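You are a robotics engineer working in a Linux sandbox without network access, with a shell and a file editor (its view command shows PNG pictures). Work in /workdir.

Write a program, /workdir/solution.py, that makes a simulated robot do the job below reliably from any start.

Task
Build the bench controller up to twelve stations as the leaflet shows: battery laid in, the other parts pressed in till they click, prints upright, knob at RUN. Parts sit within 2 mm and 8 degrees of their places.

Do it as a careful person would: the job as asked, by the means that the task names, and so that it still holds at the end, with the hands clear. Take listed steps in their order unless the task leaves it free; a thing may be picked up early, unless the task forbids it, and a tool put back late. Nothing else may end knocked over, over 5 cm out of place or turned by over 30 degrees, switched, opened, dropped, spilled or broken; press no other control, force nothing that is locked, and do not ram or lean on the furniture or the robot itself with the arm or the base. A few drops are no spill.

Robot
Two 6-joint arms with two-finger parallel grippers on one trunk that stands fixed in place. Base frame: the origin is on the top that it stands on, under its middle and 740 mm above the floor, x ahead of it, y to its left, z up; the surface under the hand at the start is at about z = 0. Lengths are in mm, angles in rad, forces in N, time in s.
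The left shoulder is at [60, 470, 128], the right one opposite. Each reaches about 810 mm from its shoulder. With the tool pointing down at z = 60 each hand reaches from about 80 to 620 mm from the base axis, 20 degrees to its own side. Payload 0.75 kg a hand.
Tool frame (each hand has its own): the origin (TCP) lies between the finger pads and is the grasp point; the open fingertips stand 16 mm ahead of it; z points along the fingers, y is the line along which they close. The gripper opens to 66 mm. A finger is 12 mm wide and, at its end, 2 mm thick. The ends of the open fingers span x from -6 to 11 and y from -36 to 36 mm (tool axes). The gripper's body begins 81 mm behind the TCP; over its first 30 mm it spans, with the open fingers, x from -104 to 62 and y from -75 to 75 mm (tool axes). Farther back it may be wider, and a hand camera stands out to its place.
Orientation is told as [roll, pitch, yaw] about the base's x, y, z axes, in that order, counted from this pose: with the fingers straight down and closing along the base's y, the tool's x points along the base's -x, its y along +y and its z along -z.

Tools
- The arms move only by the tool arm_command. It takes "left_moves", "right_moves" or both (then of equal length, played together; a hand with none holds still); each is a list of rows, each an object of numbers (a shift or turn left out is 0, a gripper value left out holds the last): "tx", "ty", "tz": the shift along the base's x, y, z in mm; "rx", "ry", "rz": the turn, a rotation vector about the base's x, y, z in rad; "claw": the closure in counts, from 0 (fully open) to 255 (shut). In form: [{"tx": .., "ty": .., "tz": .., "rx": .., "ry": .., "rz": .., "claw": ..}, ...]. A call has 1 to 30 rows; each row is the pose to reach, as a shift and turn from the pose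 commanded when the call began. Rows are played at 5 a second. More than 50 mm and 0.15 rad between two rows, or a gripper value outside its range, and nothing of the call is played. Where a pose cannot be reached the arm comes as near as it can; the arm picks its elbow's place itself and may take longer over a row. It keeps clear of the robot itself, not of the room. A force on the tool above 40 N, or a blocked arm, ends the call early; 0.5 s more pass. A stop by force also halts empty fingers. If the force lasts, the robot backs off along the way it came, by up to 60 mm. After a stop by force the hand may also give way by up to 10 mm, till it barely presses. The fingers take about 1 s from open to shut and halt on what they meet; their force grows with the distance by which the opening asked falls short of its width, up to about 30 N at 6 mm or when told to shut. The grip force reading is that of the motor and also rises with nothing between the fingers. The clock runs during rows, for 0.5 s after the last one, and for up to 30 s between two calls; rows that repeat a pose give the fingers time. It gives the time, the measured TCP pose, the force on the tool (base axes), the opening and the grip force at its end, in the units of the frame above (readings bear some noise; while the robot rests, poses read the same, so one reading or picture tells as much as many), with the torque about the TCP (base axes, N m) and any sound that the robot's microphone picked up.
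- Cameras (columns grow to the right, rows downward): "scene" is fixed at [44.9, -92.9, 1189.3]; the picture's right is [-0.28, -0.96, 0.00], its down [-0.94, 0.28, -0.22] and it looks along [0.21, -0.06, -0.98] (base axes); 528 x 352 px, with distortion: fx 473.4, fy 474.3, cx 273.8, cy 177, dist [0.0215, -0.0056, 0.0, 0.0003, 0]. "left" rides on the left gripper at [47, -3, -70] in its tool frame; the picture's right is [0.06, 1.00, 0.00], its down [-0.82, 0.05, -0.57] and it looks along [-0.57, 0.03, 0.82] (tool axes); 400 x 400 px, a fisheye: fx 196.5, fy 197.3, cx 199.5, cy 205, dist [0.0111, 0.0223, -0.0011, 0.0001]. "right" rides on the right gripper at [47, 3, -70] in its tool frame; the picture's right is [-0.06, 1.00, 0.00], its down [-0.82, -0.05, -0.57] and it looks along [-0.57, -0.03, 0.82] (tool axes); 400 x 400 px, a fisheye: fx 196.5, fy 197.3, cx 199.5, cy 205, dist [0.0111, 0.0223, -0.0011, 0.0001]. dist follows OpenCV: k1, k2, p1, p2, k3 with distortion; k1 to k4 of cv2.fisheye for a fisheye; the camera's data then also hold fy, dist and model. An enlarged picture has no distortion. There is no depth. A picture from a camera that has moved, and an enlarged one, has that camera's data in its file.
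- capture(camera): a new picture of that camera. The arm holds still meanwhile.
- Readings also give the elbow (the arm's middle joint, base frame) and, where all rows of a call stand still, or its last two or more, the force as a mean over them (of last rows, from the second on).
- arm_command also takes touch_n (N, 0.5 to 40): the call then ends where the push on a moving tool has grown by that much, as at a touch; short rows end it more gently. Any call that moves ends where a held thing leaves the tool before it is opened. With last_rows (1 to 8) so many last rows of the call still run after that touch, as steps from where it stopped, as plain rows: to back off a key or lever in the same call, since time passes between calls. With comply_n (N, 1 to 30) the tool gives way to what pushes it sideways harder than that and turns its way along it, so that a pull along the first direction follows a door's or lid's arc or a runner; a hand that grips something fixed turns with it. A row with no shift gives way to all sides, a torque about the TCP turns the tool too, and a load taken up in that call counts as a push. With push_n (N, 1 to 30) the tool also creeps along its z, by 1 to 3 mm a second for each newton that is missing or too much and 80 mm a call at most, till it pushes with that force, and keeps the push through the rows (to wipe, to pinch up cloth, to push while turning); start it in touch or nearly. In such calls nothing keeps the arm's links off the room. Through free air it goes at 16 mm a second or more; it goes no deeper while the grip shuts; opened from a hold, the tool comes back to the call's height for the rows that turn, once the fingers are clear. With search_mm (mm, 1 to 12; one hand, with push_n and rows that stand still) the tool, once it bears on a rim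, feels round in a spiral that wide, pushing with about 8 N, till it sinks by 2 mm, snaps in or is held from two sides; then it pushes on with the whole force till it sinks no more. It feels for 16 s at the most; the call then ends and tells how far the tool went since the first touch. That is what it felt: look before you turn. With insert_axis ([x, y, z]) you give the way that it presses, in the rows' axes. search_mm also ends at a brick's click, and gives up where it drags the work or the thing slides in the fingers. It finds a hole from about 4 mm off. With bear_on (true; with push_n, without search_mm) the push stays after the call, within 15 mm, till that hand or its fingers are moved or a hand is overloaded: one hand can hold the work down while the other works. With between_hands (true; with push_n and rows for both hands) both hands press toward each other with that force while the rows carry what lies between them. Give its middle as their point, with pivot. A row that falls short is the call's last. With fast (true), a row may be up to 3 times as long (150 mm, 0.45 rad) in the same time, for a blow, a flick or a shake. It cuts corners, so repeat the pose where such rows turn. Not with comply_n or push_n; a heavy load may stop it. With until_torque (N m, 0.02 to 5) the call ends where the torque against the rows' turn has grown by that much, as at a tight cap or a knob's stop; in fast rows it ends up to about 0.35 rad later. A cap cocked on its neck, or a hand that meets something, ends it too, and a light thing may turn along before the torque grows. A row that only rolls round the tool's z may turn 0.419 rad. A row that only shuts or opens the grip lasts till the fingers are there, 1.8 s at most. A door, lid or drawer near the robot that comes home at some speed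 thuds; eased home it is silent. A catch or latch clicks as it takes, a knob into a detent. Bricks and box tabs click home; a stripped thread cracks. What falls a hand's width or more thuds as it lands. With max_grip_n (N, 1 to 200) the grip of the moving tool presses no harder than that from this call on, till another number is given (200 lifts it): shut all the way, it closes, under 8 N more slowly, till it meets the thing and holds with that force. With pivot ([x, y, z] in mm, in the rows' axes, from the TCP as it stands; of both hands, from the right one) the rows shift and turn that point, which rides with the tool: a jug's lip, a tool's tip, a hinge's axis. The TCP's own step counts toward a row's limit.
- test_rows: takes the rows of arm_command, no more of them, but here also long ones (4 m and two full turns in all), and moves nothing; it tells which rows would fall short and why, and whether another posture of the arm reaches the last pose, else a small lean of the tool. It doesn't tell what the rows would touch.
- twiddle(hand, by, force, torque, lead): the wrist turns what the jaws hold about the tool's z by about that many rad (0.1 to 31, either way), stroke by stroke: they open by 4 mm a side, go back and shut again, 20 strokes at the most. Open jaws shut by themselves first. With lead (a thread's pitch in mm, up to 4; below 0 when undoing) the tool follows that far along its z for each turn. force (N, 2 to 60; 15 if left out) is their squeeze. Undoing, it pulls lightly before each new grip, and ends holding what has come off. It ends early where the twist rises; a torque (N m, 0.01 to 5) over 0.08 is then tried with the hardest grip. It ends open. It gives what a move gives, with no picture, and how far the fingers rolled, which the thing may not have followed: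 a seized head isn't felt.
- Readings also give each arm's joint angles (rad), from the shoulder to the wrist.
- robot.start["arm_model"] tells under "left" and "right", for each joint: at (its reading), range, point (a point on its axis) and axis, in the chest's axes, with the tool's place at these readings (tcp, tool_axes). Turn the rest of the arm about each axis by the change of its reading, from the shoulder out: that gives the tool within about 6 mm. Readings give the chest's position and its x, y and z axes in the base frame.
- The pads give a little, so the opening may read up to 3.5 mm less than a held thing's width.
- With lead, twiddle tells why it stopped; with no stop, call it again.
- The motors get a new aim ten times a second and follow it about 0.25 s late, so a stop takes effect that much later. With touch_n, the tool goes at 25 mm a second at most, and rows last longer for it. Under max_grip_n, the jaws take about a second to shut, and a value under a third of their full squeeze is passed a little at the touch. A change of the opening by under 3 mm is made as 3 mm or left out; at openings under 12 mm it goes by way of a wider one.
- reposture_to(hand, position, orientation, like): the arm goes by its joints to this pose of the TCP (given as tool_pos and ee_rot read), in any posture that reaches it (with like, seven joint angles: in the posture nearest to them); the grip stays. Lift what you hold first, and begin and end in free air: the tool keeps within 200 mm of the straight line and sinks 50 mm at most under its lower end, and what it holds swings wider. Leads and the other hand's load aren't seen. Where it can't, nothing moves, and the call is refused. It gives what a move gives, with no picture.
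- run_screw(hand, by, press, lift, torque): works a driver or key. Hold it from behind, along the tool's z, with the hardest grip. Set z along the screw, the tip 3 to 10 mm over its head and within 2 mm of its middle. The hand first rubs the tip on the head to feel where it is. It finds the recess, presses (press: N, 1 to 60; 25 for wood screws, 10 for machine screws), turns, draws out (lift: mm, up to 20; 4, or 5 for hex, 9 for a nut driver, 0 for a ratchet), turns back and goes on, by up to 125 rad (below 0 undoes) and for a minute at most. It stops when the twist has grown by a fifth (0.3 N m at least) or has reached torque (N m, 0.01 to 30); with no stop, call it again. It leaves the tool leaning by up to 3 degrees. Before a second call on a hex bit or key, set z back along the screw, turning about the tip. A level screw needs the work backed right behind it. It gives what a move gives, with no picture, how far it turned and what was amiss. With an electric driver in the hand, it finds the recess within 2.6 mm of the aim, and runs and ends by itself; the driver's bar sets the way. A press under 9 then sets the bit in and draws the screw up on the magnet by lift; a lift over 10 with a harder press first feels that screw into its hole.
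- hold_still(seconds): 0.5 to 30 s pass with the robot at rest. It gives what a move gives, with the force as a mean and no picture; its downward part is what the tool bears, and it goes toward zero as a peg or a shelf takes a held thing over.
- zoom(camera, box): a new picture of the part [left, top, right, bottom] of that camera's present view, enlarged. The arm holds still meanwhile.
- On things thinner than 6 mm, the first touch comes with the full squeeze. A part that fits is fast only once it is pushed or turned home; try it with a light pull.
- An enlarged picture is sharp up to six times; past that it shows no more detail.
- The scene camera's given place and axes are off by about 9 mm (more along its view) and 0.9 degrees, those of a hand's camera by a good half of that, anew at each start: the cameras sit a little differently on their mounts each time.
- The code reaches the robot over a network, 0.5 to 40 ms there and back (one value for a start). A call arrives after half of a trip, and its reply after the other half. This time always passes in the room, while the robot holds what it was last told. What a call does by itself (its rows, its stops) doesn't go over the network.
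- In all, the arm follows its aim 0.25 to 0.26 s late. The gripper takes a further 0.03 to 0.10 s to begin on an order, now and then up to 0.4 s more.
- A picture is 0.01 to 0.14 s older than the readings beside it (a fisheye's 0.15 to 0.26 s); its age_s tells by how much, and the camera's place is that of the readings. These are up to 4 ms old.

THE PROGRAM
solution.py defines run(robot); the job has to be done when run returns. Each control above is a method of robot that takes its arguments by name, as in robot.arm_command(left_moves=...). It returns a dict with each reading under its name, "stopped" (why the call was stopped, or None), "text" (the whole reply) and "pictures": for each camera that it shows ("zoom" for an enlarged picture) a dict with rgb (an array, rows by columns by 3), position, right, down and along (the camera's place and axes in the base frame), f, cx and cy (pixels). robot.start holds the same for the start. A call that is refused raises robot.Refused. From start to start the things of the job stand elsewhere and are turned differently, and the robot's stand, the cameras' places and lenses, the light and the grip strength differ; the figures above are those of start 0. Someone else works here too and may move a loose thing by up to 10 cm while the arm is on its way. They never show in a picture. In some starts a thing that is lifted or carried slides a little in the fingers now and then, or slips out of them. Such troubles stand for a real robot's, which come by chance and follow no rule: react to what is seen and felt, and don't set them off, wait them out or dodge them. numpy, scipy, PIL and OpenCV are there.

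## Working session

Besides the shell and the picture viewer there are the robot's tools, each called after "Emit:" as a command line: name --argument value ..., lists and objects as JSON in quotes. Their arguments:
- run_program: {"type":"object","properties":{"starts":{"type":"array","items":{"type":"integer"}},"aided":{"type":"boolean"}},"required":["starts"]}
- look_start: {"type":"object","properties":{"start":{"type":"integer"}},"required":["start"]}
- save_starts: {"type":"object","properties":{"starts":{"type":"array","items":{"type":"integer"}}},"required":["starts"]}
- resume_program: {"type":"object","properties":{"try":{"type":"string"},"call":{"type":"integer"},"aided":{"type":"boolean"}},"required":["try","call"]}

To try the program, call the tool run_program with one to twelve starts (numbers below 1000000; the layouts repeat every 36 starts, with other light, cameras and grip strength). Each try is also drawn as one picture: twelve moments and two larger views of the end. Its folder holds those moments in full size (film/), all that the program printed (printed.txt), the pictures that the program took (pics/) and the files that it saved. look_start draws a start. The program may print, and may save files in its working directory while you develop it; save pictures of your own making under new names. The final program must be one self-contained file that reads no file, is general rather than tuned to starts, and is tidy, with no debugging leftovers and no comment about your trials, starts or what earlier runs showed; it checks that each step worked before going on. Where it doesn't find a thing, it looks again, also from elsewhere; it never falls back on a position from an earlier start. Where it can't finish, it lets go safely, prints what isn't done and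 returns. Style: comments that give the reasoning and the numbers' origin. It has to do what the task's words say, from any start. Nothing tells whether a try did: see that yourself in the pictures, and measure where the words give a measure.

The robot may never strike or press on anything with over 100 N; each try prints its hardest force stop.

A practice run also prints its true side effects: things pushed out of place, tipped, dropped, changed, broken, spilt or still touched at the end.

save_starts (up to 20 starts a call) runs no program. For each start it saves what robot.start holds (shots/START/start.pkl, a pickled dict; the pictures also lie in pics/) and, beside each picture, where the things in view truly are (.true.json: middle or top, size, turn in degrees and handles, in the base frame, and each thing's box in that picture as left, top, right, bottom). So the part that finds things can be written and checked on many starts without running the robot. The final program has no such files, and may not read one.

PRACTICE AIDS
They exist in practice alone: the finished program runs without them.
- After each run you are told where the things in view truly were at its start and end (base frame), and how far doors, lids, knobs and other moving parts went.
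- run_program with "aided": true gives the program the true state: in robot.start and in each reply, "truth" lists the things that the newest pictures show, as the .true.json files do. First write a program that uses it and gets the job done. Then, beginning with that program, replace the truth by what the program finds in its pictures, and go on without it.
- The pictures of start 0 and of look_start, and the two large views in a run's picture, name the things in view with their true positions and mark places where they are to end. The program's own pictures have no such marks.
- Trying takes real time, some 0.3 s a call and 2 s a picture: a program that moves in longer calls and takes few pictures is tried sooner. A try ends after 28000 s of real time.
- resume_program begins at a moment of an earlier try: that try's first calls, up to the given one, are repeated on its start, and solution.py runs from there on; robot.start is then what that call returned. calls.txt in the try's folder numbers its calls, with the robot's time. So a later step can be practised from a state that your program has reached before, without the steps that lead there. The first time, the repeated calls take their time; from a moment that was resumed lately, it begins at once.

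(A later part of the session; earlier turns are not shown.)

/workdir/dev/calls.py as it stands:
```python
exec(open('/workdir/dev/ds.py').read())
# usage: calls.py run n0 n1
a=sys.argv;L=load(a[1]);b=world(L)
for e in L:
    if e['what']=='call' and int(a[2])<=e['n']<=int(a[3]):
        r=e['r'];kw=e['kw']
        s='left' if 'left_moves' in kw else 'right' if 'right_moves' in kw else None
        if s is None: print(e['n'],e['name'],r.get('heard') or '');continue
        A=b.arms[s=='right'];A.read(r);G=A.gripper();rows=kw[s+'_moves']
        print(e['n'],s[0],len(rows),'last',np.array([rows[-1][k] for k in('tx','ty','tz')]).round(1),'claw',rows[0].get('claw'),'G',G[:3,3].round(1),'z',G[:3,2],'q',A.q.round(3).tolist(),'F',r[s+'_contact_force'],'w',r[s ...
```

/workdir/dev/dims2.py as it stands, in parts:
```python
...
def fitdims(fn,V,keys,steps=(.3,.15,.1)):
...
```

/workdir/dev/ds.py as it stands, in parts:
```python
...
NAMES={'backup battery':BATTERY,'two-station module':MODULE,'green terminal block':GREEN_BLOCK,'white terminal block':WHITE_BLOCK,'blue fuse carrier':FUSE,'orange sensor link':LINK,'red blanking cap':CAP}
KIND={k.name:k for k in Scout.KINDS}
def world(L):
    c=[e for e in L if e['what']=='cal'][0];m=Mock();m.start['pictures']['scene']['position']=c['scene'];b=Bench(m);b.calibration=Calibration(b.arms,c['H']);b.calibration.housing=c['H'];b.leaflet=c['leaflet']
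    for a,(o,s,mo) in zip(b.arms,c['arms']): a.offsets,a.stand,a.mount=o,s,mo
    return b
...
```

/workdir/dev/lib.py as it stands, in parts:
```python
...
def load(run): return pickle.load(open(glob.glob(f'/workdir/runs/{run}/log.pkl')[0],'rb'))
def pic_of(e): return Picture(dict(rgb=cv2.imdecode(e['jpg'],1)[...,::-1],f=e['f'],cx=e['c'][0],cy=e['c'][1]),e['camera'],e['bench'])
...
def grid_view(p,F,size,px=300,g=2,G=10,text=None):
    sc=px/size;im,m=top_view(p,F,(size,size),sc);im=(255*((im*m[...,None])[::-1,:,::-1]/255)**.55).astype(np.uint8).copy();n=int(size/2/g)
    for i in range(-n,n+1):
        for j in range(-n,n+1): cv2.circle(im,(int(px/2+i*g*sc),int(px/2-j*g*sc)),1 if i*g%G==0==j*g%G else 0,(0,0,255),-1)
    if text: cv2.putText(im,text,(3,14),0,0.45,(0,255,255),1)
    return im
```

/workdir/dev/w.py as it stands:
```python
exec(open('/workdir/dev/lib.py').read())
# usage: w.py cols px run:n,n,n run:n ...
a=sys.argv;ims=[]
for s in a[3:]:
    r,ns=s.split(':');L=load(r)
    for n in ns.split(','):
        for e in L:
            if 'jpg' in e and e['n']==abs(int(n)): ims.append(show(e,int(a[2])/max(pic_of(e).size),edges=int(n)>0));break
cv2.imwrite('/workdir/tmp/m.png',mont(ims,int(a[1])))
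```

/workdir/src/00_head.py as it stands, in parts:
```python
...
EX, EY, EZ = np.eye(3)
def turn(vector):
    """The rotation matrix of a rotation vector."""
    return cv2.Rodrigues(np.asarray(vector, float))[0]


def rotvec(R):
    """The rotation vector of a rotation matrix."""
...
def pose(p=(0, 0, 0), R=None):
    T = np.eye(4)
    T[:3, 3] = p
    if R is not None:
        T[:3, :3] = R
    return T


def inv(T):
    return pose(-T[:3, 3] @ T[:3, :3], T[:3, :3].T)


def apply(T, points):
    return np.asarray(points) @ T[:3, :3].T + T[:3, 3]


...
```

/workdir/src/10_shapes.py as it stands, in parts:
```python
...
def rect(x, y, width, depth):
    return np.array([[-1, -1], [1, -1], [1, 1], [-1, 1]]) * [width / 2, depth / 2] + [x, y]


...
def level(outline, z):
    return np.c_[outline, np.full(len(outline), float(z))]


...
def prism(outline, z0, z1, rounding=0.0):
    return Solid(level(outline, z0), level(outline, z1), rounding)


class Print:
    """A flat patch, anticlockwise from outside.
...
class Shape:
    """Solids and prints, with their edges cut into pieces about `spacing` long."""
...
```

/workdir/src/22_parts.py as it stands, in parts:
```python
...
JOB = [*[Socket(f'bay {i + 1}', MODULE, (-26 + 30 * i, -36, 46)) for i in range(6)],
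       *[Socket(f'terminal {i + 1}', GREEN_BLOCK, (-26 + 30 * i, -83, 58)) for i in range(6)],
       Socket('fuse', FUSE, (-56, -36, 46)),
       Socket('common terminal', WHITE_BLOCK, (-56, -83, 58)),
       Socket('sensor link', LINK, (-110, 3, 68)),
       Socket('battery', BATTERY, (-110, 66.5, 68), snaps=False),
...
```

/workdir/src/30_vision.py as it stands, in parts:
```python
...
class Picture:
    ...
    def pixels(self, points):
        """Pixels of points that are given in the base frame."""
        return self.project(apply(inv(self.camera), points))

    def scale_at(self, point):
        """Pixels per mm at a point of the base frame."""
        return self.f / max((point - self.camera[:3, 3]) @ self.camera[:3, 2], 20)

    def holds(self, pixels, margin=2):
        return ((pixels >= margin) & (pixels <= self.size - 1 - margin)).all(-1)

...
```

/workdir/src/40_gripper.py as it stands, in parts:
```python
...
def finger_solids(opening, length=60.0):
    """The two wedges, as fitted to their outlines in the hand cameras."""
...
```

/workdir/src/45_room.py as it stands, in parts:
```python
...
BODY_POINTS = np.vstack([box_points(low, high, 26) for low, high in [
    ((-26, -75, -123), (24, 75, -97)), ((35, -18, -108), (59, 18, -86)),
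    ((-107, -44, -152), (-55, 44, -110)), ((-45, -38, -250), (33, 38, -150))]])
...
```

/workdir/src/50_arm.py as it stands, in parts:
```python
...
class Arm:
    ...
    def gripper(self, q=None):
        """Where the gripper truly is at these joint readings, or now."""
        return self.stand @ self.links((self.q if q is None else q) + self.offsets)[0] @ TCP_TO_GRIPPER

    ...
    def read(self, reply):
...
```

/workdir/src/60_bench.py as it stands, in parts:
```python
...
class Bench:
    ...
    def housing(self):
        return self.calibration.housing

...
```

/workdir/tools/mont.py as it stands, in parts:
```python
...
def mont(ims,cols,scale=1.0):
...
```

View /workdir/tmp/m.png

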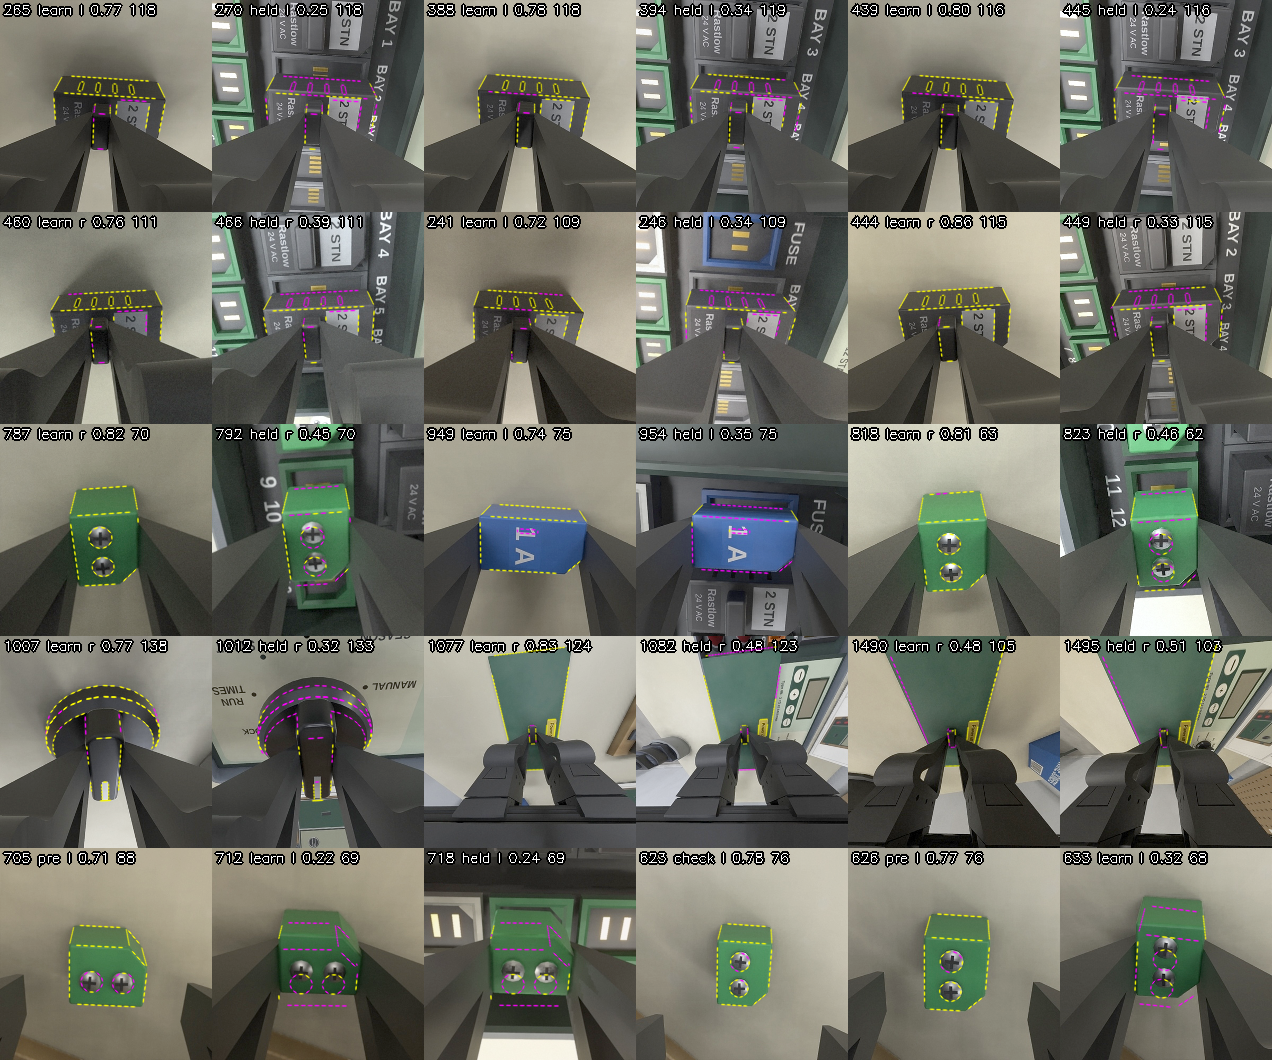

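```bash
cd /workdir && cat dev/dims2.py; grep -n -i -A8 "battery" dev/parts_param.py | head -30; python - <<'EOF'
import json,glob
for f in glob.glob('/workdir/shots/0/pics/*scene*.true.json'):
    for t in json.load(open(f)):
        if 'battery' in t['name']: print(t)
EOF
python dev/w.py 3 420 016_start5:-831,-827 016_start2:-1008 016_start8:-1016 016_start0:-888,-196 016_start4:-1246
```

```text
exec(open('dev/lib.py').read())
import inspect
def fitdims(fn,V,keys,steps=(.3,.15,.1)):
    P={n:p.default for n,p in inspect.signature(fn).parameters.items()}
    def score(P,reach,upd=False):
        sh=fn(**P);s=0;F=[]
        for v in V:
            p,T,prior,bl,sig=v;f=fit_edges(p,sh,T,stiffness(sig,pose(R=prior[:3,:3])),reach,bl,prior=prior);F.append(f);s+=evidence(f)
            if upd: v[1]=f.T
        return s/len(V),F
    score(P,8,True);print(score(P,3)[0])
    for st in steps:
        for n in keys:
            c=[(score({**P,n:P[n]+j*st},3)[0],P[n]+j*st) for j in (-2,-1,0,1,2)]
            P[n]=round(max(c)[1],2);score(P,4,True)
    s,F=score(P,3);print('%.2f'%s,np.array([f.support for f in F]),P,'z',np.array([f.T[2,3]-v[2][2,3] for f,v in zip(F,V)]),flush=True)
    return [draw(v[0],f,.75) for v,f in zip(V,F)]
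def vw(run,ns,z):
    out=[];L=load(run);H=None
    for e in L:
        if e['what']=='housing': H=e['T']
        if 'jpg' in e and e['n'] in ns and e['what']!='housing':
            T=H@e['S'] if 'S' in e else e['T'].copy();held=e['what']=='held'
            if e['what'] in('part','pre'): T=pose(T[:3,3]*[1,1,0],turn(EZ*rotvec(T)[2]))
            out.append([pic_of(e),T,T,[(s,e['G']) for s in finger_solids(e['opening'],75)],[3,3,2,.01,.01,.1] if held else [3,3,.15,.003,.003,.1]])
    return out
if __name__=='__main__':
    ims=fitdims(cap_shape,vw('013*144',(96,100,105,135,139,143),0),'d z h1 d2'.split())
    ims+=fitdims(knob_shape,vw('013*108',(80,85,93,118,122,126),0),'d d2 h1 h fx fy top fr ly lw ld'.split(),(.4,.3,.15,.1))
    ims+=fitdims(block_shape,vw('012*',(76,83,86,92),0)+vw('013*108',(77,),0),'sd sh sx sy cut'.split())
    cv2.imwrite('tmp/m.png',mont(ims,6,.85))
    L,H=pickle.load(open('tmp/r11.pkl','rb'));P=[pic_of(e) for e in L if e['what']=='housing'][:16];ims=[]
    for c in((165,-110),(-165,-110)):
        X=apply(H,(*c,12));Q=[p for p in P if p.holds(p.pixels(X),15) and not HOUSING.solids[0].hides(np.array([[c[0]*1.08,-120,14.]]),apply(inv(H),p.camera[:3,3]))[0]]
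        ims+=[grid_view(p,H@pose((*c,12)),100,300,10,50,str(apply(inv(H),p.camera[:3,3]).round())) for p in Q[:5]]
    cv2.imwrite('tmp/m2.png',mont(ims,5))
50:def battery_shape(w=26, y0=-24, y1=20, h=17, r=1.5, by=14, bw=24, bd=10.8):
51-    return Shape([prism(rect(0, (y0 + y1) / 2, w, y1 - y0), 0, h, r)],
52-                 [Print(level(rect(0, by, bw, bd), h), (-1, -1, 0))])
53-
54-
55-def lathe(*rings):
56-    """A round body from its diameters at rising heights."""
57-    return [Solid(level(circle(0, 0, d0), z0), level(circle(0, 0, d1), z1))
58-            for (d0, z0), (d1, z1) in zip(rings, rings[1:]) if z1 > z0]
--
80:BATTERY = Kind('battery', battery_shape(), (1.0, 0.85, 0.2))
81-CAP = Kind('cap', cap_shape(), (0.95, 0.25, 0.3), (EZ, EX, -EZ), is_round=True)
82-KNOB = Kind('knob', knob_shape(), (0.2, 0.2, 0.25), (EZ, -EZ))
83-COVER = Kind('cover', cover_shape(), (0.28, 0.45, 0.42), (EZ,))
84-
85-Traceback (most recent call last):
  File "<stdin>", line 4, in <module>
TypeError: string indices must be integers, not 'str'
```

View /workdir/tmp/m.png

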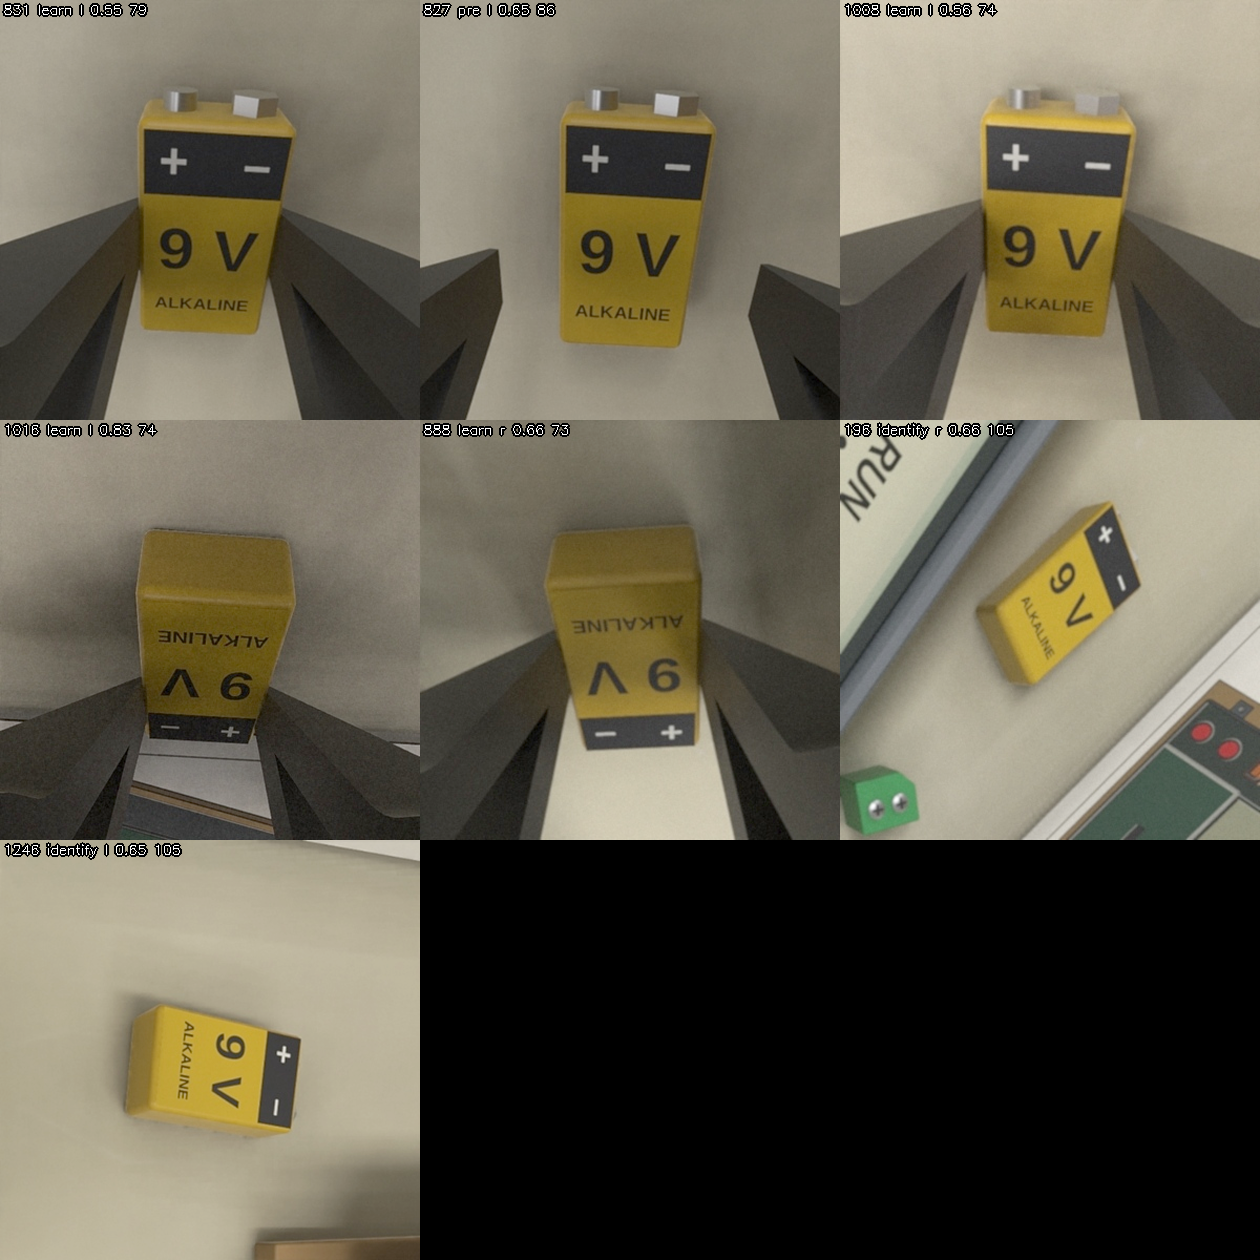

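```bash
cd /workdir && export OMP_NUM_THREADS=1 && grep -o '"name": "backup battery"[^}]*' shots/0/pics/*scene*.true.json | head -2; python - <<'EOF'
import json,glob
d=json.load(open(glob.glob('/workdir/shots/0/pics/*scene*.true.json')[0]))
for k,v in d.items():
    if isinstance(v,list): print([t for t in v if 'battery' in str(t)])
EOF
cat > tmp/a.py <<'EOF'
__name__='x'
exec(open('dev/dims2.py').read());np.set_printoptions(precision=2,suppress=True,linewidth=200)
def bat(w=26, y1=21, h=17, r=1.5, b0=8.6, b1=19.8, bw=23.8):
    return Shape([prism(rect(0, (-24 + y1) / 2, w, y1 + 24), 0, h, r)],[Print(level(rect(0, (b0+b1)/2, bw, b1-b0), h), (-1, -1, 0))])
V=[]
for k in (0,1,2,4,5,6,8,12,14,15):
    n=0
    for e in load('016_start%d'%k):
        if e.get('name')=='battery' and (e['what']=='learn' or e['what'] in('check','identify') and e['ev']>75) and n<4:
            T=e['T'];T=pose(T[:3,3]*[1,1,0],turn(EZ*rotvec(T)[2]));n+=1
            V.append([pic_of(e),T,T,[(s,e['G']) for s in finger_solids(e['opening'],75)],[3,3,.3,.003,.003,.1]])
ims=fitdims(bat,V,'y1 b0 b1 w bw h r'.split(),(.4,.25,.15,.1))
cv2.imwrite('tmp/m.png',mont(ims[:18],6,.7))
EOF
python tmp/a.py
```

```text
"name": "backup battery", "centre": [522.0, -191.0, 9.0], "size": [26.0, 48.0, 17.0], "yaw": -12.0, "tilt": 0, "foot_top_z": [0.0, 17.0], "box": [251, 94, 270, 106]
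[{'name': 'backup battery', 'centre': [522.0, -191.0, 9.0], 'size': [26.0, 48.0, 17.0], 'yaw': -12.0, 'tilt': 0, 'foot_top_z': [0.0, 17.0], 'box': [251, 94, 270, 106]}]
111.12741700477062
126.47 [0.61 0.77 0.7  0.61 0.7  0.62 0.68 0.69 0.61 0.75 0.71 0.76 0.66 0.58 0.63 0.56 0.68 0.67 0.64 0.65 0.58 0.74 0.84 0.62 0.7  0.62 0.55 0.7  0.63 0.58 0.75 0.64 0.68] {'w': 25.95, 'y1': 20.1, 'h': 17.4, 'r': 0.95, 'b0': 8.85, 'b1': 19.8, 'bw': 23.95} z [-0.1  -0.21 -1.28 -0.04 -0.12 -0.2  -0.06 -0.28 -0.42  0.02 -0.79 -1.17  0.03 -0.12 -0.24 -0.33  0.02 -0.05 -0.12 -0.37 -0.31 -0.27 -0.03 -0.   -0.13 -0.04 -0.26 -0.18 -0.41 -0.14 -0.52 -0.84  0.18]
```

View /workdir/tmp/m.png

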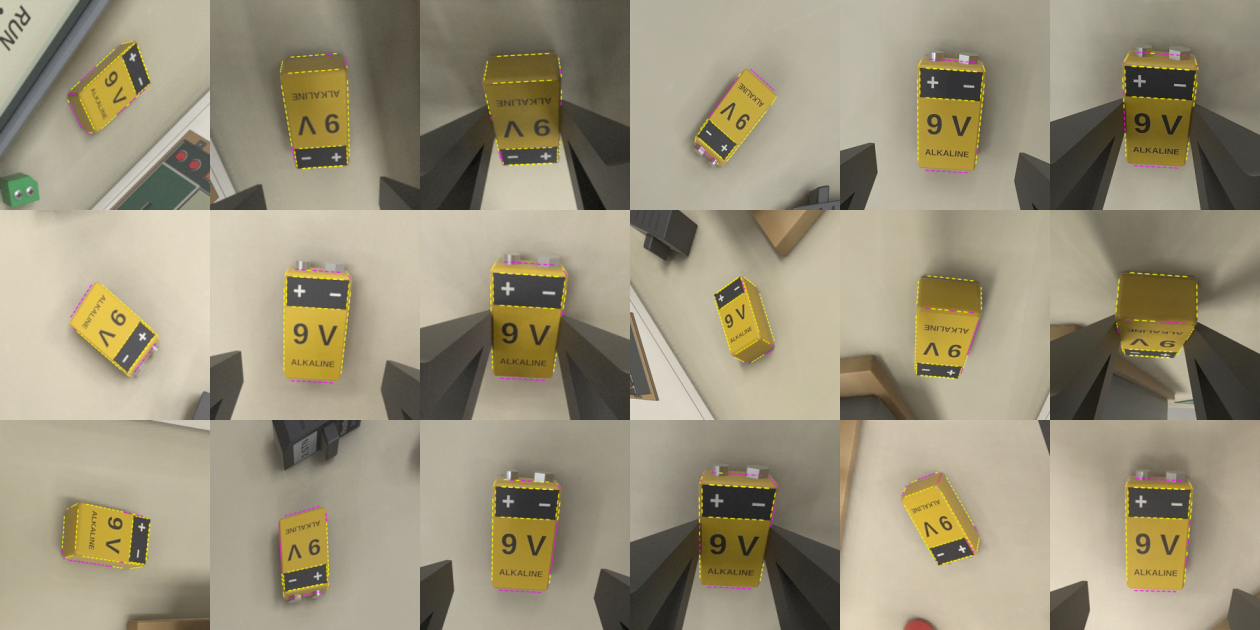

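```bash
cd /workdir && export OMP_NUM_THREADS=1 && python - <<'EOF'
s=open('tmp/a.py').read()
i=s.index('def bat');j=s.index('V=[]')
s=s[:i]+'''def bat(y0=-24, y1=float(sys.argv[1]), r=float(sys.argv[2]), b0=8.6, b1=19.6, bw=24, bh=17.5,w=26,h=17):
    studs=[prism(rect(x,22.5,d,3),8.5-d/2,8.5+d/2) for x,d in ((-6.4,6),(6.4,8.6))]
    return Shape([prism(rect(0, (y0 + y1) / 2, w, y1 - y0), 0, h, r)],[Print(level(rect(0, (b0+b1)/2, bw, b1-b0), bh), (-1, -1, 0))],screens=studs)
'''+s[j:]
s=s.replace("'y1 b0 b1 w bw h r'","'y0 y1 b0 b1 bw bh r w h'").replace("tmp/m.png'","tmp/m%s.png'%sys.argv[3]")
open('tmp/a.py','w').write(s)
EOF
python tmp/a.py 20.8 2.0 1 & python tmp/a.py 20.3 1.4 2; wait
```

```text
125.2822786687817
141.04 [0.75 0.79 0.74 0.8  0.84 0.84 0.75 0.77 0.77 0.72 0.73 0.74 0.76 0.73 0.75 0.84 0.72 0.81 0.82 0.72 0.82 0.76 0.7  0.67 0.86 0.81 0.73 0.78 0.77 0.67 0.74 0.78 0.8 ] {'y0': -24.0, 'y1': 21.1, 'r': 1.5, 'b0': 8.7, 'b1': 19.6, 'bw': 23.95, 'bh': 17.0, 'w': 26.15, 'h': 16.1} z [-0.27 -0.24  0.18 -0.21 -0.08  0.26 -0.14 -0.23 -0.05 -0.32 -0.4  -0.37 -0.3  -0.06 -0.15  0.19 -0.36  0.23  0.49 -0.29 -0.02  0.63  0.1  -0.41  0.31  0.38 -0.09 -0.08 -0.17  0.06  0.06  0.06  0.2 ]
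122.33619051145998
138.21 [0.67 0.71 0.69 0.78 0.82 0.8  0.74 0.72 0.73 0.71 0.71 0.75 0.69 0.71 0.74 0.79 0.62 0.79 0.8  0.66 0.74 0.67 0.75 0.65 0.87 0.77 0.67 0.74 0.74 0.81 0.74 0.69 0.77] {'y0': -23.6, 'y1': 20.85, 'r': 0.75, 'b0': 8.75, 'b1': 19.6, 'bw': 23.85, 'bh': 17.5, 'w': 25.9, 'h': 16.6} z [-0.39 -0.27 -1.06 -0.14 -0.14 -0.08  0.01 -0.22 -0.38 -0.01 -0.48 -0.93 -0.37 -0.07 -0.24 -0.15  0.07  0.18  0.16 -0.17 -0.12 -0.77 -0.37 -0.54  0.23  0.08 -0.15 -0.12 -0.51  0.12  0.26  0.18  0.19]
```

View /workdir/tmp/m1.png

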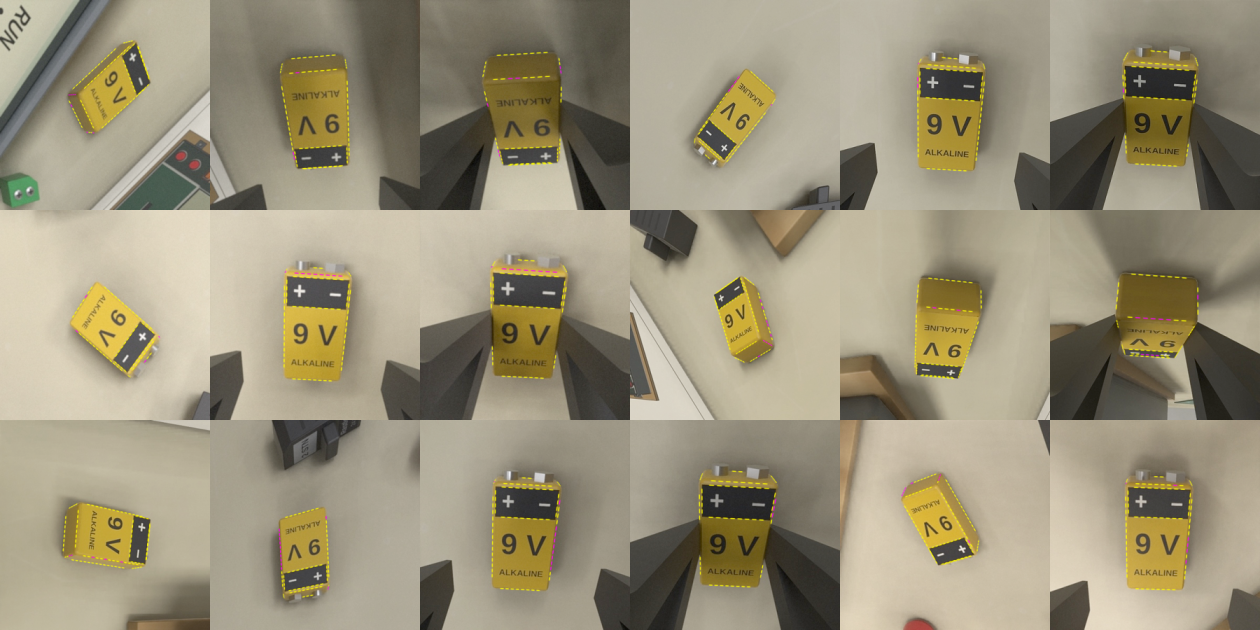

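```bash
cd /workdir && export OMP_NUM_THREADS=1 && cat > tmp/a.py <<'EOF'
exec(open('/workdir/dev/ds.py').read())
ims=[]
for k in (0,1,2,4,5,6,8,12,14,15):
    L=load('016_start%d'%k);b=world(L);last={}
    for e in L:
        if e['what']=='truth':
            for t in e['truth']:
                if t['centre'][2]>50 and t['name'] in NAMES:
                    p=apply(inv(b.housing),t['centre']);s=min(JOB[:-2],key=lambda s:np.linalg.norm(s.place[:2,3]-p[:2]));last[s.name]=(p-s.place[:3,3],t)
    base=np.mean([v[0] for n,v in last.items() if n!='battery'],0)
    print(k,(last['battery'][0]-base)[:2],last['battery'][1]['foot_top_z'],last['battery'][1]['tilt'],[(n,v[1]['tilt'],v[1]['foot_top_z']) for n,v in last.items() if v[1]['tilt']>1])
    P=[pic_of(e) for e in L if e['what']=='housing' and e['support']>.7]
    X=apply(b.housing,(-110,66.5,74));P=[p for p in P[4:] if p.holds(p.pixels(X),60)]
    if P:
        p=max(P,key=lambda p:p.scale_at(X));ims.append(grid_view(p,b.housing@pose((-110,66.5,74)),70,420,2,10,str(k)))
cv2.imwrite('tmp/m.png',mont(ims[:6],3))
EOF
python tmp/a.py; grep -H "out of reach, app" runs/016_start*/trace.txt | sed 's/runs.016_//;s/.trace.txt//;s/hand out of reach, approached as far as the arm can//' | cut -c1-260; grep -H -B1 "> stopped" runs/016_start{1,2,4,6,14}/trace.txt | sed 's/runs.016_//;s/.trace.txt//' | cut -c1-190
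```

```text
0 [15.77  7.64] [68.0, 85.0] 0 [('cap 2', 90, [43.0, 60.0]), ('cap 1', 90, [46.0, 69.0])]
1 [11.78 -0.25] [68.0, 85.0] 0 [('cap 2', 70, [120.0, 155.0]), ('cap 1', 90, [45.0, 61.0])]
2 [14.82 -1.8 ] [69.0, 86.0] 0 [('cap 1', 90, [45.0, 61.0]), ('cap 2', 9, [149.0, 171.0])]
4 [24.77  8.48] [68.0, 86.0] 1 []
5 [12.73  8.6 ] [68.0, 91.0] 8 [('cap 1', 90, [45.0, 68.0]), ('battery', 8, [68.0, 91.0])]
6 [8.28 0.59] [68.0, 86.0] 1 [('cap 1', 61, [127.0, 184.0])]
8 [25.19  4.7 ] [68.0, 85.0] 0 [('cap 1', 90, [44.0, 67.0])]
12 [33.25  7.98] [69.0, 86.0] 0 [('cap 1', 90, [45.0, 62.0])]
14 [10.05  7.43] [69.0, 86.0] 0 [('cap 2', 93, [38.0, 66.0])]
15 [-1.19  5.48] [69.0, 86.0] 0 []
start10: 546  744.5    > left : row 1 (row 1: the arm can't take that pose from this posture; short by 0.0 mm and 0.052 rad)
start12: 841 1151.9    > left : row 2 (row 2: the arm would meet the robot's body; short by 5.0 mm and 0.0 rad)
start12: 849 1161.5    > left : row 2 (row 2: the arm would meet the robot's body; short by 4.0 mm and 0.0 rad)
start12: 857 1170.8    > left : row 2 (row 2: the arm would meet the robot's body; short by 4.0 mm and 0.0 rad)
start12: 865 1180.4    > left : row 2 (row 2: the arm would meet the robot's body; short by 4.0 mm and 0.0 rad)
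start12: 873 1189.8    > left : row 2 (row 2: the arm would meet the robot's body; short by 4.0 mm and 0.0 rad)
start14: 768 1010.2    > left : row 14 (row 14: the arm would meet the robot's body; short by 7.0 mm and 0.0 rad)
start4:1280 1574.3    > right : row 19 (row 19: the arm is stretched; short by 9.0 mm and 0.07 rad)
start4:1303 1602.9    > right : row 18 (row 18: the arm is stretched; short by 18.0 mm and 0.14 rad)
start4:1328 1638.5    > right : row 5 (row 5: the arm is stretched; short by 7.0 mm and 0.07 rad)
start4:1353 1674.6    > right : row 1 (row 1: the arm is stretched; short by 17.0 mm and 0.14 rad)
start1- 700  875.4 press 24 [ 0.5 -3.3  3.3 -1.  -0.5 -0.6] [0.6, -3.2, 28.1]
start1: 701  876.5    > stopped in row 1 (left hand): the force on the tool passed its limit at 40 N (the readings are from after the stop); the commanded pose is now the measured one
--
start2- 295  389.9 pre 0.78 [0.1 0.1 0.  0.  0.1 0.1] miss [-1.2 -0.3 19.9] 23.8
start2: 299  393.8    > stopped in row 1 (left hand): the force on the tool passed its limit at 46 N (the readings are from after the stop); the commanded pose is now the measured one
--
start2- 499  697.9 shut 42.7 33.4 [ 0.1  0.  -0. ]
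start2: 502  705.4    > stopped in row 3 (left hand): the held thing left the tool; the commanded pose is now the measured one
--
start4-1119 1330.4 press 36 [-0.8  0.1  3.2 -0.8 -0.6 -0.1] [12.4, -21.3, 28.8]
start4:1120 1331.5    > stopped in row 1 (left hand): the force on the tool passed its limit at 40 N (the readings are from after the stop); the commanded pose is now the measured one
--
start4-1145 1357.9 learn 0.81 [-1.  -0.   0.   0.1 -0.   0.1]
start4:1146 1360.2    > stopped in row 6 (left hand): the held thing left the tool; the commanded pose is now the measured one
--
start6- 866 1135.8 press 42 [ 0.3 -1.8  2.1  0.4 -0.1  0.2] [4.5, 10.0, 30.7]
start6: 867 1136.8    > stopped in row 1 (right hand): the force on the tool passed its limit at 52 N (the readings are from after the stop); the commanded pose is now the measured one
--
start14- 294  380.4 pre 0.79 [ 0.1 -0.1  0.1  0.1 -0.  -0. ] miss [-0.6 -0.7 19.5] 23.7
start14: 299  384.7    > stopped in row 1 (left hand): the force on the tool passed its limit at 40 N (the readings are from after the stop); the commanded pose is now the measured one
--
start14- 419  558.4 shut 5.7 32.8 [-0.6 -0.   0.9]
start14: 422  566.1    > stopped in row 4 (left hand): the held thing left the tool; the commanded pose is now the measured one
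--
start14-1059 1398.7 learn 0.81 [ 0.  -0.1 -0.4 -0.   0.   0.2]
start14:1060 1401.0    > stopped in row 6 (right hand): the held thing left the tool; the commanded pose is now the measured one
```

View /workdir/tmp/m.png

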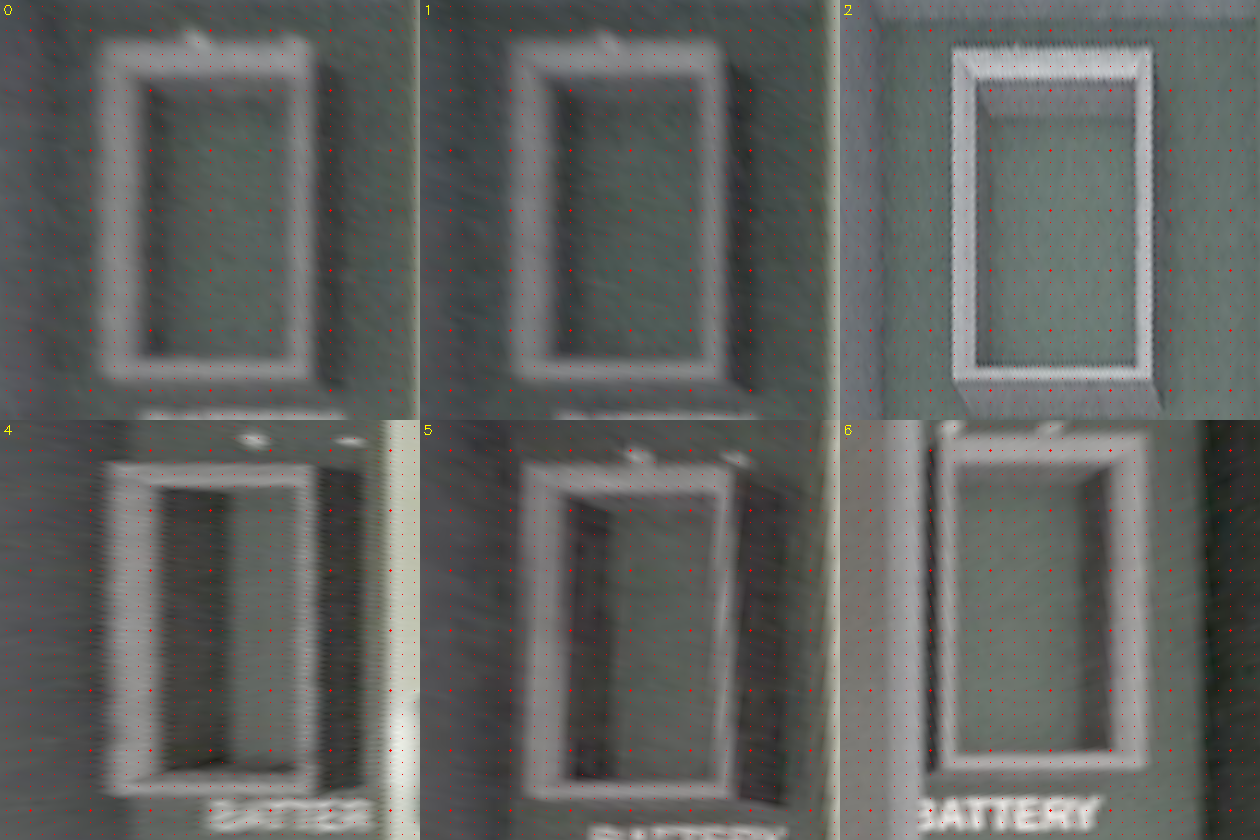

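```bash
cd /workdir && export OMP_NUM_THREADS=1 && sed -i 's/base=np.mean(/base=np.median(/; s/,\[(n,v\[1\].*\])$/)/' tmp/a.py && python tmp/a.py; python dev/calls.py 016_start12 836 849 | cut -c1-210;  python dev/calls.py 016_start14 765 769| cut -c1-210; grep -E "CARRY|cost" runs/016_start4/trace.txt | grep -B1 battery | cut -c1-140 | tail -12; python dev/calls.py 016_start4 1276 1283| cut -c1-210; python dev/calls.py 016_start2 296 299| cut -c1-210;  python dev/calls.py 016_start14 295 299| cut -c1-210
```

```text
0 [0.88 0.35] [68.0, 85.0] 0
1 [0.17 0.63] [68.0, 85.0] 0
2 [-0.    0.49] [69.0, 86.0] 0
4 [-0.41  0.04] [68.0, 86.0] 1
5 [-0.07 -1.6 ] [68.0, 91.0] 8
6 [0.84 0.31] [68.0, 86.0] 1
8 [0.02 0.53] [68.0, 85.0] 0
12 [0.02 0.52] [69.0, 86.0] 0
14 [ 0.05 -0.44] [69.0, 86.0] 0
15 [-0.61  0.05] [69.0, 86.0] 0
836 hold_still 
838 l 4 last [ -2.1  -1.6 -37.2] claw None G [292.  492.7  27.4] z [ 0.48 -0.39 -0.78] q [0.729, -0.262, 2.752, -0.957, 0.79, -0.961] F [0.7, 0.6, 2.9] w 48.0   
839 hold_still 
841 l 5 last [ -0.9  -0.7 -19.8] claw None G [292.6 493.1  20.1] z [ 0.48 -0.39 -0.78] q [0.727, -0.224, 2.757, -0.99, 0.766, -0.913] F [0.0, 0.0, 3.5] w 48.0   OUT
842 l 6 last [ 3.   2.1 48.7] claw None G [290.3 492.2  62.9] z [ 0.48 -0.4  -0.78] q [0.741, -0.404, 2.696, -0.826, 0.926, -1.154] F [0.2, 0.2, -5.0] w 48.0   
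843 l 1 last [ -1.3  -2.4 -12.2] claw 70 G [292.5 492.7  56.4] z [ 0.48 -0.39 -0.78] q [0.731, -0.38, 2.707, -0.851, 0.889, -1.122] F [-0.8, 0.8, 3.0] w 48.0   
844 hold_still 
846 l 4 last [ -1.2  -0.8 -29. ] claw None G [291.9 492.4  27.6] z [ 0.48 -0.39 -0.78] q [0.73, -0.262, 2.753, -0.96, 0.791, -0.944] F [0.2, 1.1, 3.4] w 48.0   
847 hold_still 
849 l 5 last [ -0.9  -0.4 -19.8] claw None G [293.6 493.3  20.6] z [ 0.49 -0.39 -0.78] q [0.727, -0.225, 2.758, -0.999, 0.765, -0.896] F [-0.1, 1.0, 2.8] w 48.0   OUT
765 l 6 last [-1.4  0.8 46.6] claw None G [271.  -21.4 111. ] z [-0.   -0.01 -1.  ] q [-1.139, 0.695, 0.851, -0.064, 1.612, 0.485] F [0.1, -0.2, -3.1] w 23.7   
766 hold_still 
768 l 15 last [-128.1  388.1  -68.1] claw 104 G [140.6 375.9  79.1] z [-0.31  0.26 -0.91] q [-0.755, -0.327, 2.445, -0.092, 1.464, -0.015] F [2.9, -3.1, 1.5] w 38.7   OUT
769 l 1 last [  0.5   0.8 -23.8] claw 104 G [140.7 374.3  56.4] z [-0.34  0.27 -0.9 ] q [-0.751, -0.241, 2.473, -0.1, 1.382, -0.009] F [0.5, -0.9, 2.4] w 38.7   
1247 1518.3 plan cost 5.4 take 0.6
1247 1518.3 CARRY battery left w 26 [520.   36.7   8.9] -> [143.3  59.    0. ] tilts [26, 26] lead 51
1266 1550.8 plan cost 1.4 take 0.2
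1266 1550.8 CARRY battery right w 26 [146.2  59.4   8.5] -> [421.2 -42.2  68. ] tilts [0, 0] lead 52
1288 1586.4 plan cost 1.5 take 0.2
1288 1586.4 CARRY battery right w 26 [147.5  61.1   8.3] -> [421.2 -42.2  68. ] tilts [0, 0] lead 46
1311 1615.0 plan cost 1.6 take 0.2
1311 1615.0 CARRY battery right w 26 [144.2  59.5   8.4] -> [421.2 -42.2  68. ] tilts [13, 13] lead 48
1337 1652.7 plan cost 1.6 take 0.2
1337 1652.7 CARRY battery right w 26 [143.2  56.5   9. ] -> [421.2 -42.2  68. ] tilts [13, 13] lead 50
1360 1686.2 plan cost 2.3 take 0.2
1360 1686.2 CARRY battery right w 26 [139.4  53.6   8.8] -> [421.2 -42.2  68. ] tilts [0, 0] lead 56
1276 r 1 last [0. 0. 0.] claw 255 G [146.9  60.4   8.9] z [-0.01 -0.01 -1.  ] q [1.407, 0.77, 1.057, 0.01, 1.305, 0.806] F [0.2, 3.7, 5.0] w 25.1   
1277 hold_still 
1279 r 6 last [ 0.5  2.6 58.6] claw None G [145.9  58.9  44.8] z [-0.01 -0.02 -1.  ] q [1.409, 0.743, 0.983, 0.009, 1.42, 0.808] F [0.2, 0.4, -4.5] w 25.1   
1280 r 20 last [ 271.6 -108.2  137.4] claw None G [402.4 -27.  192.3] z [ 0.06  0.07 -1.  ] q [0.926, 0.882, 0.222, -0.006, 1.921, -2.081] F [0.0, -0.7, 0.7] w 25.1   OUT
1281 hold_still 
1282 r 19 last [-252.8   91.4 -137.2] claw None G [146.8  58.4  39.5] z [-0.01 -0.02 -1.  ] q [1.407, 0.744, 1.0, 0.01, 1.4, 0.803] F [1.8, 14.4, -1.3] w 25.1   
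1283 r 7 last [  0.4  -0.2 -44.5] claw None G [147.   60.2  13.9] z [-0.01 -0.   -1.  ] q [1.408, 0.757, 1.062, 0.007, 1.305, 0.806] F [0.2, 1.4, 2.2] w 25.1   
296 l 5 last [  1.8   0.1 -20.3] claw None G [ 77.7 118.6  19.9] z [ 0.55 -0.31 -0.77] q [-1.947, 0.178, 2.259, 1.024, 0.879, 1.016] F [-1.3, 5.1, 19.1] w 23.8   
297 l 1 last [-1.5  2.7 -6.2] claw None G [ 77.6 118.1  19.7] z [ 0.55 -0.31 -0.77] q [-1.946, 0.179, 2.259, 1.026, 0.877, 1.013] F [-2.8, 7.0, 32.0] w 23.8   
298 l 1 last [-1.1  2.2 -4.9] claw None G [ 77.5 118.   19.6] z [ 0.55 -0.32 -0.77] q [-1.946, 0.178, 2.261, 1.029, 0.873, 1.012] F [-0.8, 3.6, 35.4] w 23.8   
299 l 1 last [-1.   2.2 -4.9] claw None G [ 77.5 117.6  20. ] z [ 0.55 -0.32 -0.77] q [-1.948, 0.178, 2.261, 1.034, 0.875, 1.011] F [1.2, 1.7, 1.3] w 23.8  stopped in row 1 (left hand):  
295 l 5 last [  1.5   0.7 -19.4] claw None G [ 75.7 134.9  19. ] z [ 0.55 -0.32 -0.77] q [-1.913, 0.114, 2.357, 0.948, 0.852, 1.036] F [-2.5, 3.7, 17.1] w 23.7   
296 l 1 last [-1.   3.  -5.2] claw None G [ 75.7 134.6  18.8] z [ 0.55 -0.33 -0.77] q [-1.914, 0.115, 2.358, 0.953, 0.852, 1.029] F [-0.6, 2.8, 23.8] w 23.7   
297 l 1 last [-0.7  2.3 -4. ] claw None G [ 75.7 134.3  18.7] z [ 0.55 -0.33 -0.77] q [-1.913, 0.115, 2.358, 0.955, 0.849, 1.026] F [-0.5, 4.0, 32.6] w 23.7   
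298 l 1 last [-0.7  2.5 -4. ] claw None G [ 75.6 134.2  18.5] z [ 0.55 -0.33 -0.77] q [-1.913, 0.116, 2.358, 0.955, 0.848, 1.028] F [0.9, 4.2, 39.8] w 23.7   
299 l 1 last [0. 0. 0.] claw 255 G [ 75.4 133.7  19.4] z [ 0.55 -0.33 -0.77] q [-1.914, 0.114, 2.357, 0.957, 0.85, 1.028] F [-0.6, 1.9, 3.0] w 24.0  stopped in row 1 (left hand):  
```

```bash
cd /workdir && export OMP_NUM_THREADS=1 && cat > dev/force.py <<'EOF'
exec(open('/workdir/dev/ds.py').read())
L=load(sys.argv[1]);b=world(L);s=sys.argv[2];A=b.arms[s=='right']
for e in L:
    if e['what']=='parts' and e['n']<int(sys.argv[3]): P=e['parts']
    if e['what']=='call' and e['n']==int(sys.argv[3]):
        r=e['r'];A.read(r);G=A.gripper();F=np.array(r[s+'_contact_force']);M=np.array(r[s+'_ft_torque'])*1000
        p=np.array(r[s+'_tool_pos'])+np.cross(F,M)/(F@F);print('F',F,'M',M)
        for z in range(0,130,20): x=p+(z-p[2])*F/F[2];print('base',x.round(),'gripper',apply(inv(G),x).round(),'housing',apply(inv(b.housing),x).round())
        B=apply(G,BODY_POINTS);i=B[:,2].argmin();print('lowest',B[i],BODY_POINTS[i]);d=np.linalg.norm((B-A.shoulder)[:,:2],axis=1)
        for i in np.argsort(d)[:4]: print('axis dist',d[i].round(),B[i].round(),BODY_POINTS[i].round())
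        print([(n,apply(T,KIND[n].shape.middle).round().tolist()) for n,T,l in P if np.linalg.norm(T[:3,3]-G[:3,3])<200])
EOF
python dev/force.py 016_start2 left 298; python dev/force.py 016_start14 left 298; python dev/force.py 016_start12 left 841 | tail -6;  python dev/force.py 016_start14 left 768 | tail -6; ls runs/016_start2/film runs/016_start14/film
```

```text
F [-0.8  3.6 35.4] M [ -10. -580.  340.]
base [ 80. 113.   0.] gripper [-9.  3. 18.] housing [ -15. -230.    0.]
base [ 79. 115.  20.] gripper [3. 2. 2.] housing [ -17. -231.   20.]
base [ 79. 117.  40.] gripper [ 14.   1. -15.] housing [ -19. -231.   40.]
base [ 78. 119.  60.] gripper [ 26.  -1. -31.] housing [ -21. -232.   60.]
base [ 78. 121.  80.] gripper [ 38.  -2. -47.] housing [ -23. -232.   80.]
base [ 77. 123. 100.] gripper [ 49.  -3. -64.] housing [ -25. -233.  100.]
base [ 77. 125. 120.] gripper [ 61.  -5. -80.] housing [ -27. -233.  120.]
lowest [-34.23 230.94  35.77] [-107.  -44. -110.]
axis dist 240.0 [ 29. 232.  97.] [ -26.  -75. -123.]
axis dist 247.0 [ 43. 224.  77.] [-26. -75. -97.]
axis dist 247.0 [ 45. 223. 113.] [  -1.  -75. -123.]
axis dist 254.0 [-57. 244.  68.] [-107.  -44. -152.]
[('green block', [61.0, -80.0, 9.0]), ('module', [86.0, 119.0, 11.0]), ('cap', [127.0, 262.0, 8.0]), ('green block', [86.0, 15.0, 9.0])]
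F [ 0.9  4.2 39.8] M [  10. -830.  210.]
base [ 97. 150.   0.] gripper [ -3. -25.  21.] housing [ -47. -258.   -0.]
base [ 98. 152.  20.] gripper [  9. -27.   5.] housing [ -49. -257.   20.]
base [ 98. 154.  40.] gripper [ 21. -28. -11.] housing [ -51. -257.   40.]
base [ 99. 156.  60.] gripper [ 33. -30. -27.] housing [ -54. -256.   60.]
base [ 99. 158.  80.] gripper [ 46. -32. -42.] housing [ -56. -256.   80.]
base [100. 160. 100.] gripper [ 58. -34. -58.] housing [ -58. -255.  100.]
base [100. 163. 120.] gripper [ 70. -36. -74.] housing [ -60. -255.  120.]
lowest [-33.6  249.56  34.85] [-107.  -44. -110.]
axis dist 223.0 [ 29. 249.  96.] [ -26.  -75. -123.]
axis dist 230.0 [ 43. 241.  76.] [-26. -75. -97.]
axis dist 231.0 [ 46. 240. 112.] [  -1.  -75. -123.]
axis dist 237.0 [-57. 263.  67.] [-107.  -44. -152.]
[('knob', [88.0, -41.0, 10.0]), ('green block', [157.0, 53.0, 9.0]), ('module', [85.0, 136.0, 12.0])]
lowest [201.38 622.63  39.7 ] [-107.  -44. -110.]
axis dist 114.0 [171. 495. 101.] [ -26.   75. -123.]
axis dist 120.0 [136. 562.  57.] [-107.   44. -131.]
axis dist 120.0 [126. 570.  73.] [-107.   44. -152.]
axis dist 120.0 [142. 558.  90.] [ -81.   44. -152.]
[('fuse carrier', [294.0, 491.0, 7.0]), ('cap', [456.0, 526.0, 8.0]), ('sensor link', [161.0, 387.0, 9.0])]
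lowest [222.95 251.25 135.44] [-107.  -44. -110.]
axis dist 104.0 [137. 401. 182.] [ 59.  18. -86.]
axis dist 106.0 [126. 387. 182.] [ 59.   0. -86.]
axis dist 111.0 [115. 373. 182.] [ 59. -18. -86.]
axis dist 113.0 [144. 396. 202.] [  59.   18. -108.]
[('fuse carrier', [142.0, 376.0, 8.0]), ('cap', [287.0, 397.0, 8.0])]
runs/016_start14/film:
00_0s.png
01_52s.png
02_90s.png
03_150s.png
04_218s.png
05_363s.png
06_497s.png
07_719s.png
08_841s.png
09_1037s.png
10_1213s.png
11_1466s.png

runs/016_start2/film:
00_0s.png
01_49s.png
02_84s.png
03_140s.png
04_239s.png
05_356s.png
06_554s.png
07_726s.png
08_898s.png
09_1108s.png
10_1295s.png
11_1520s.png
```

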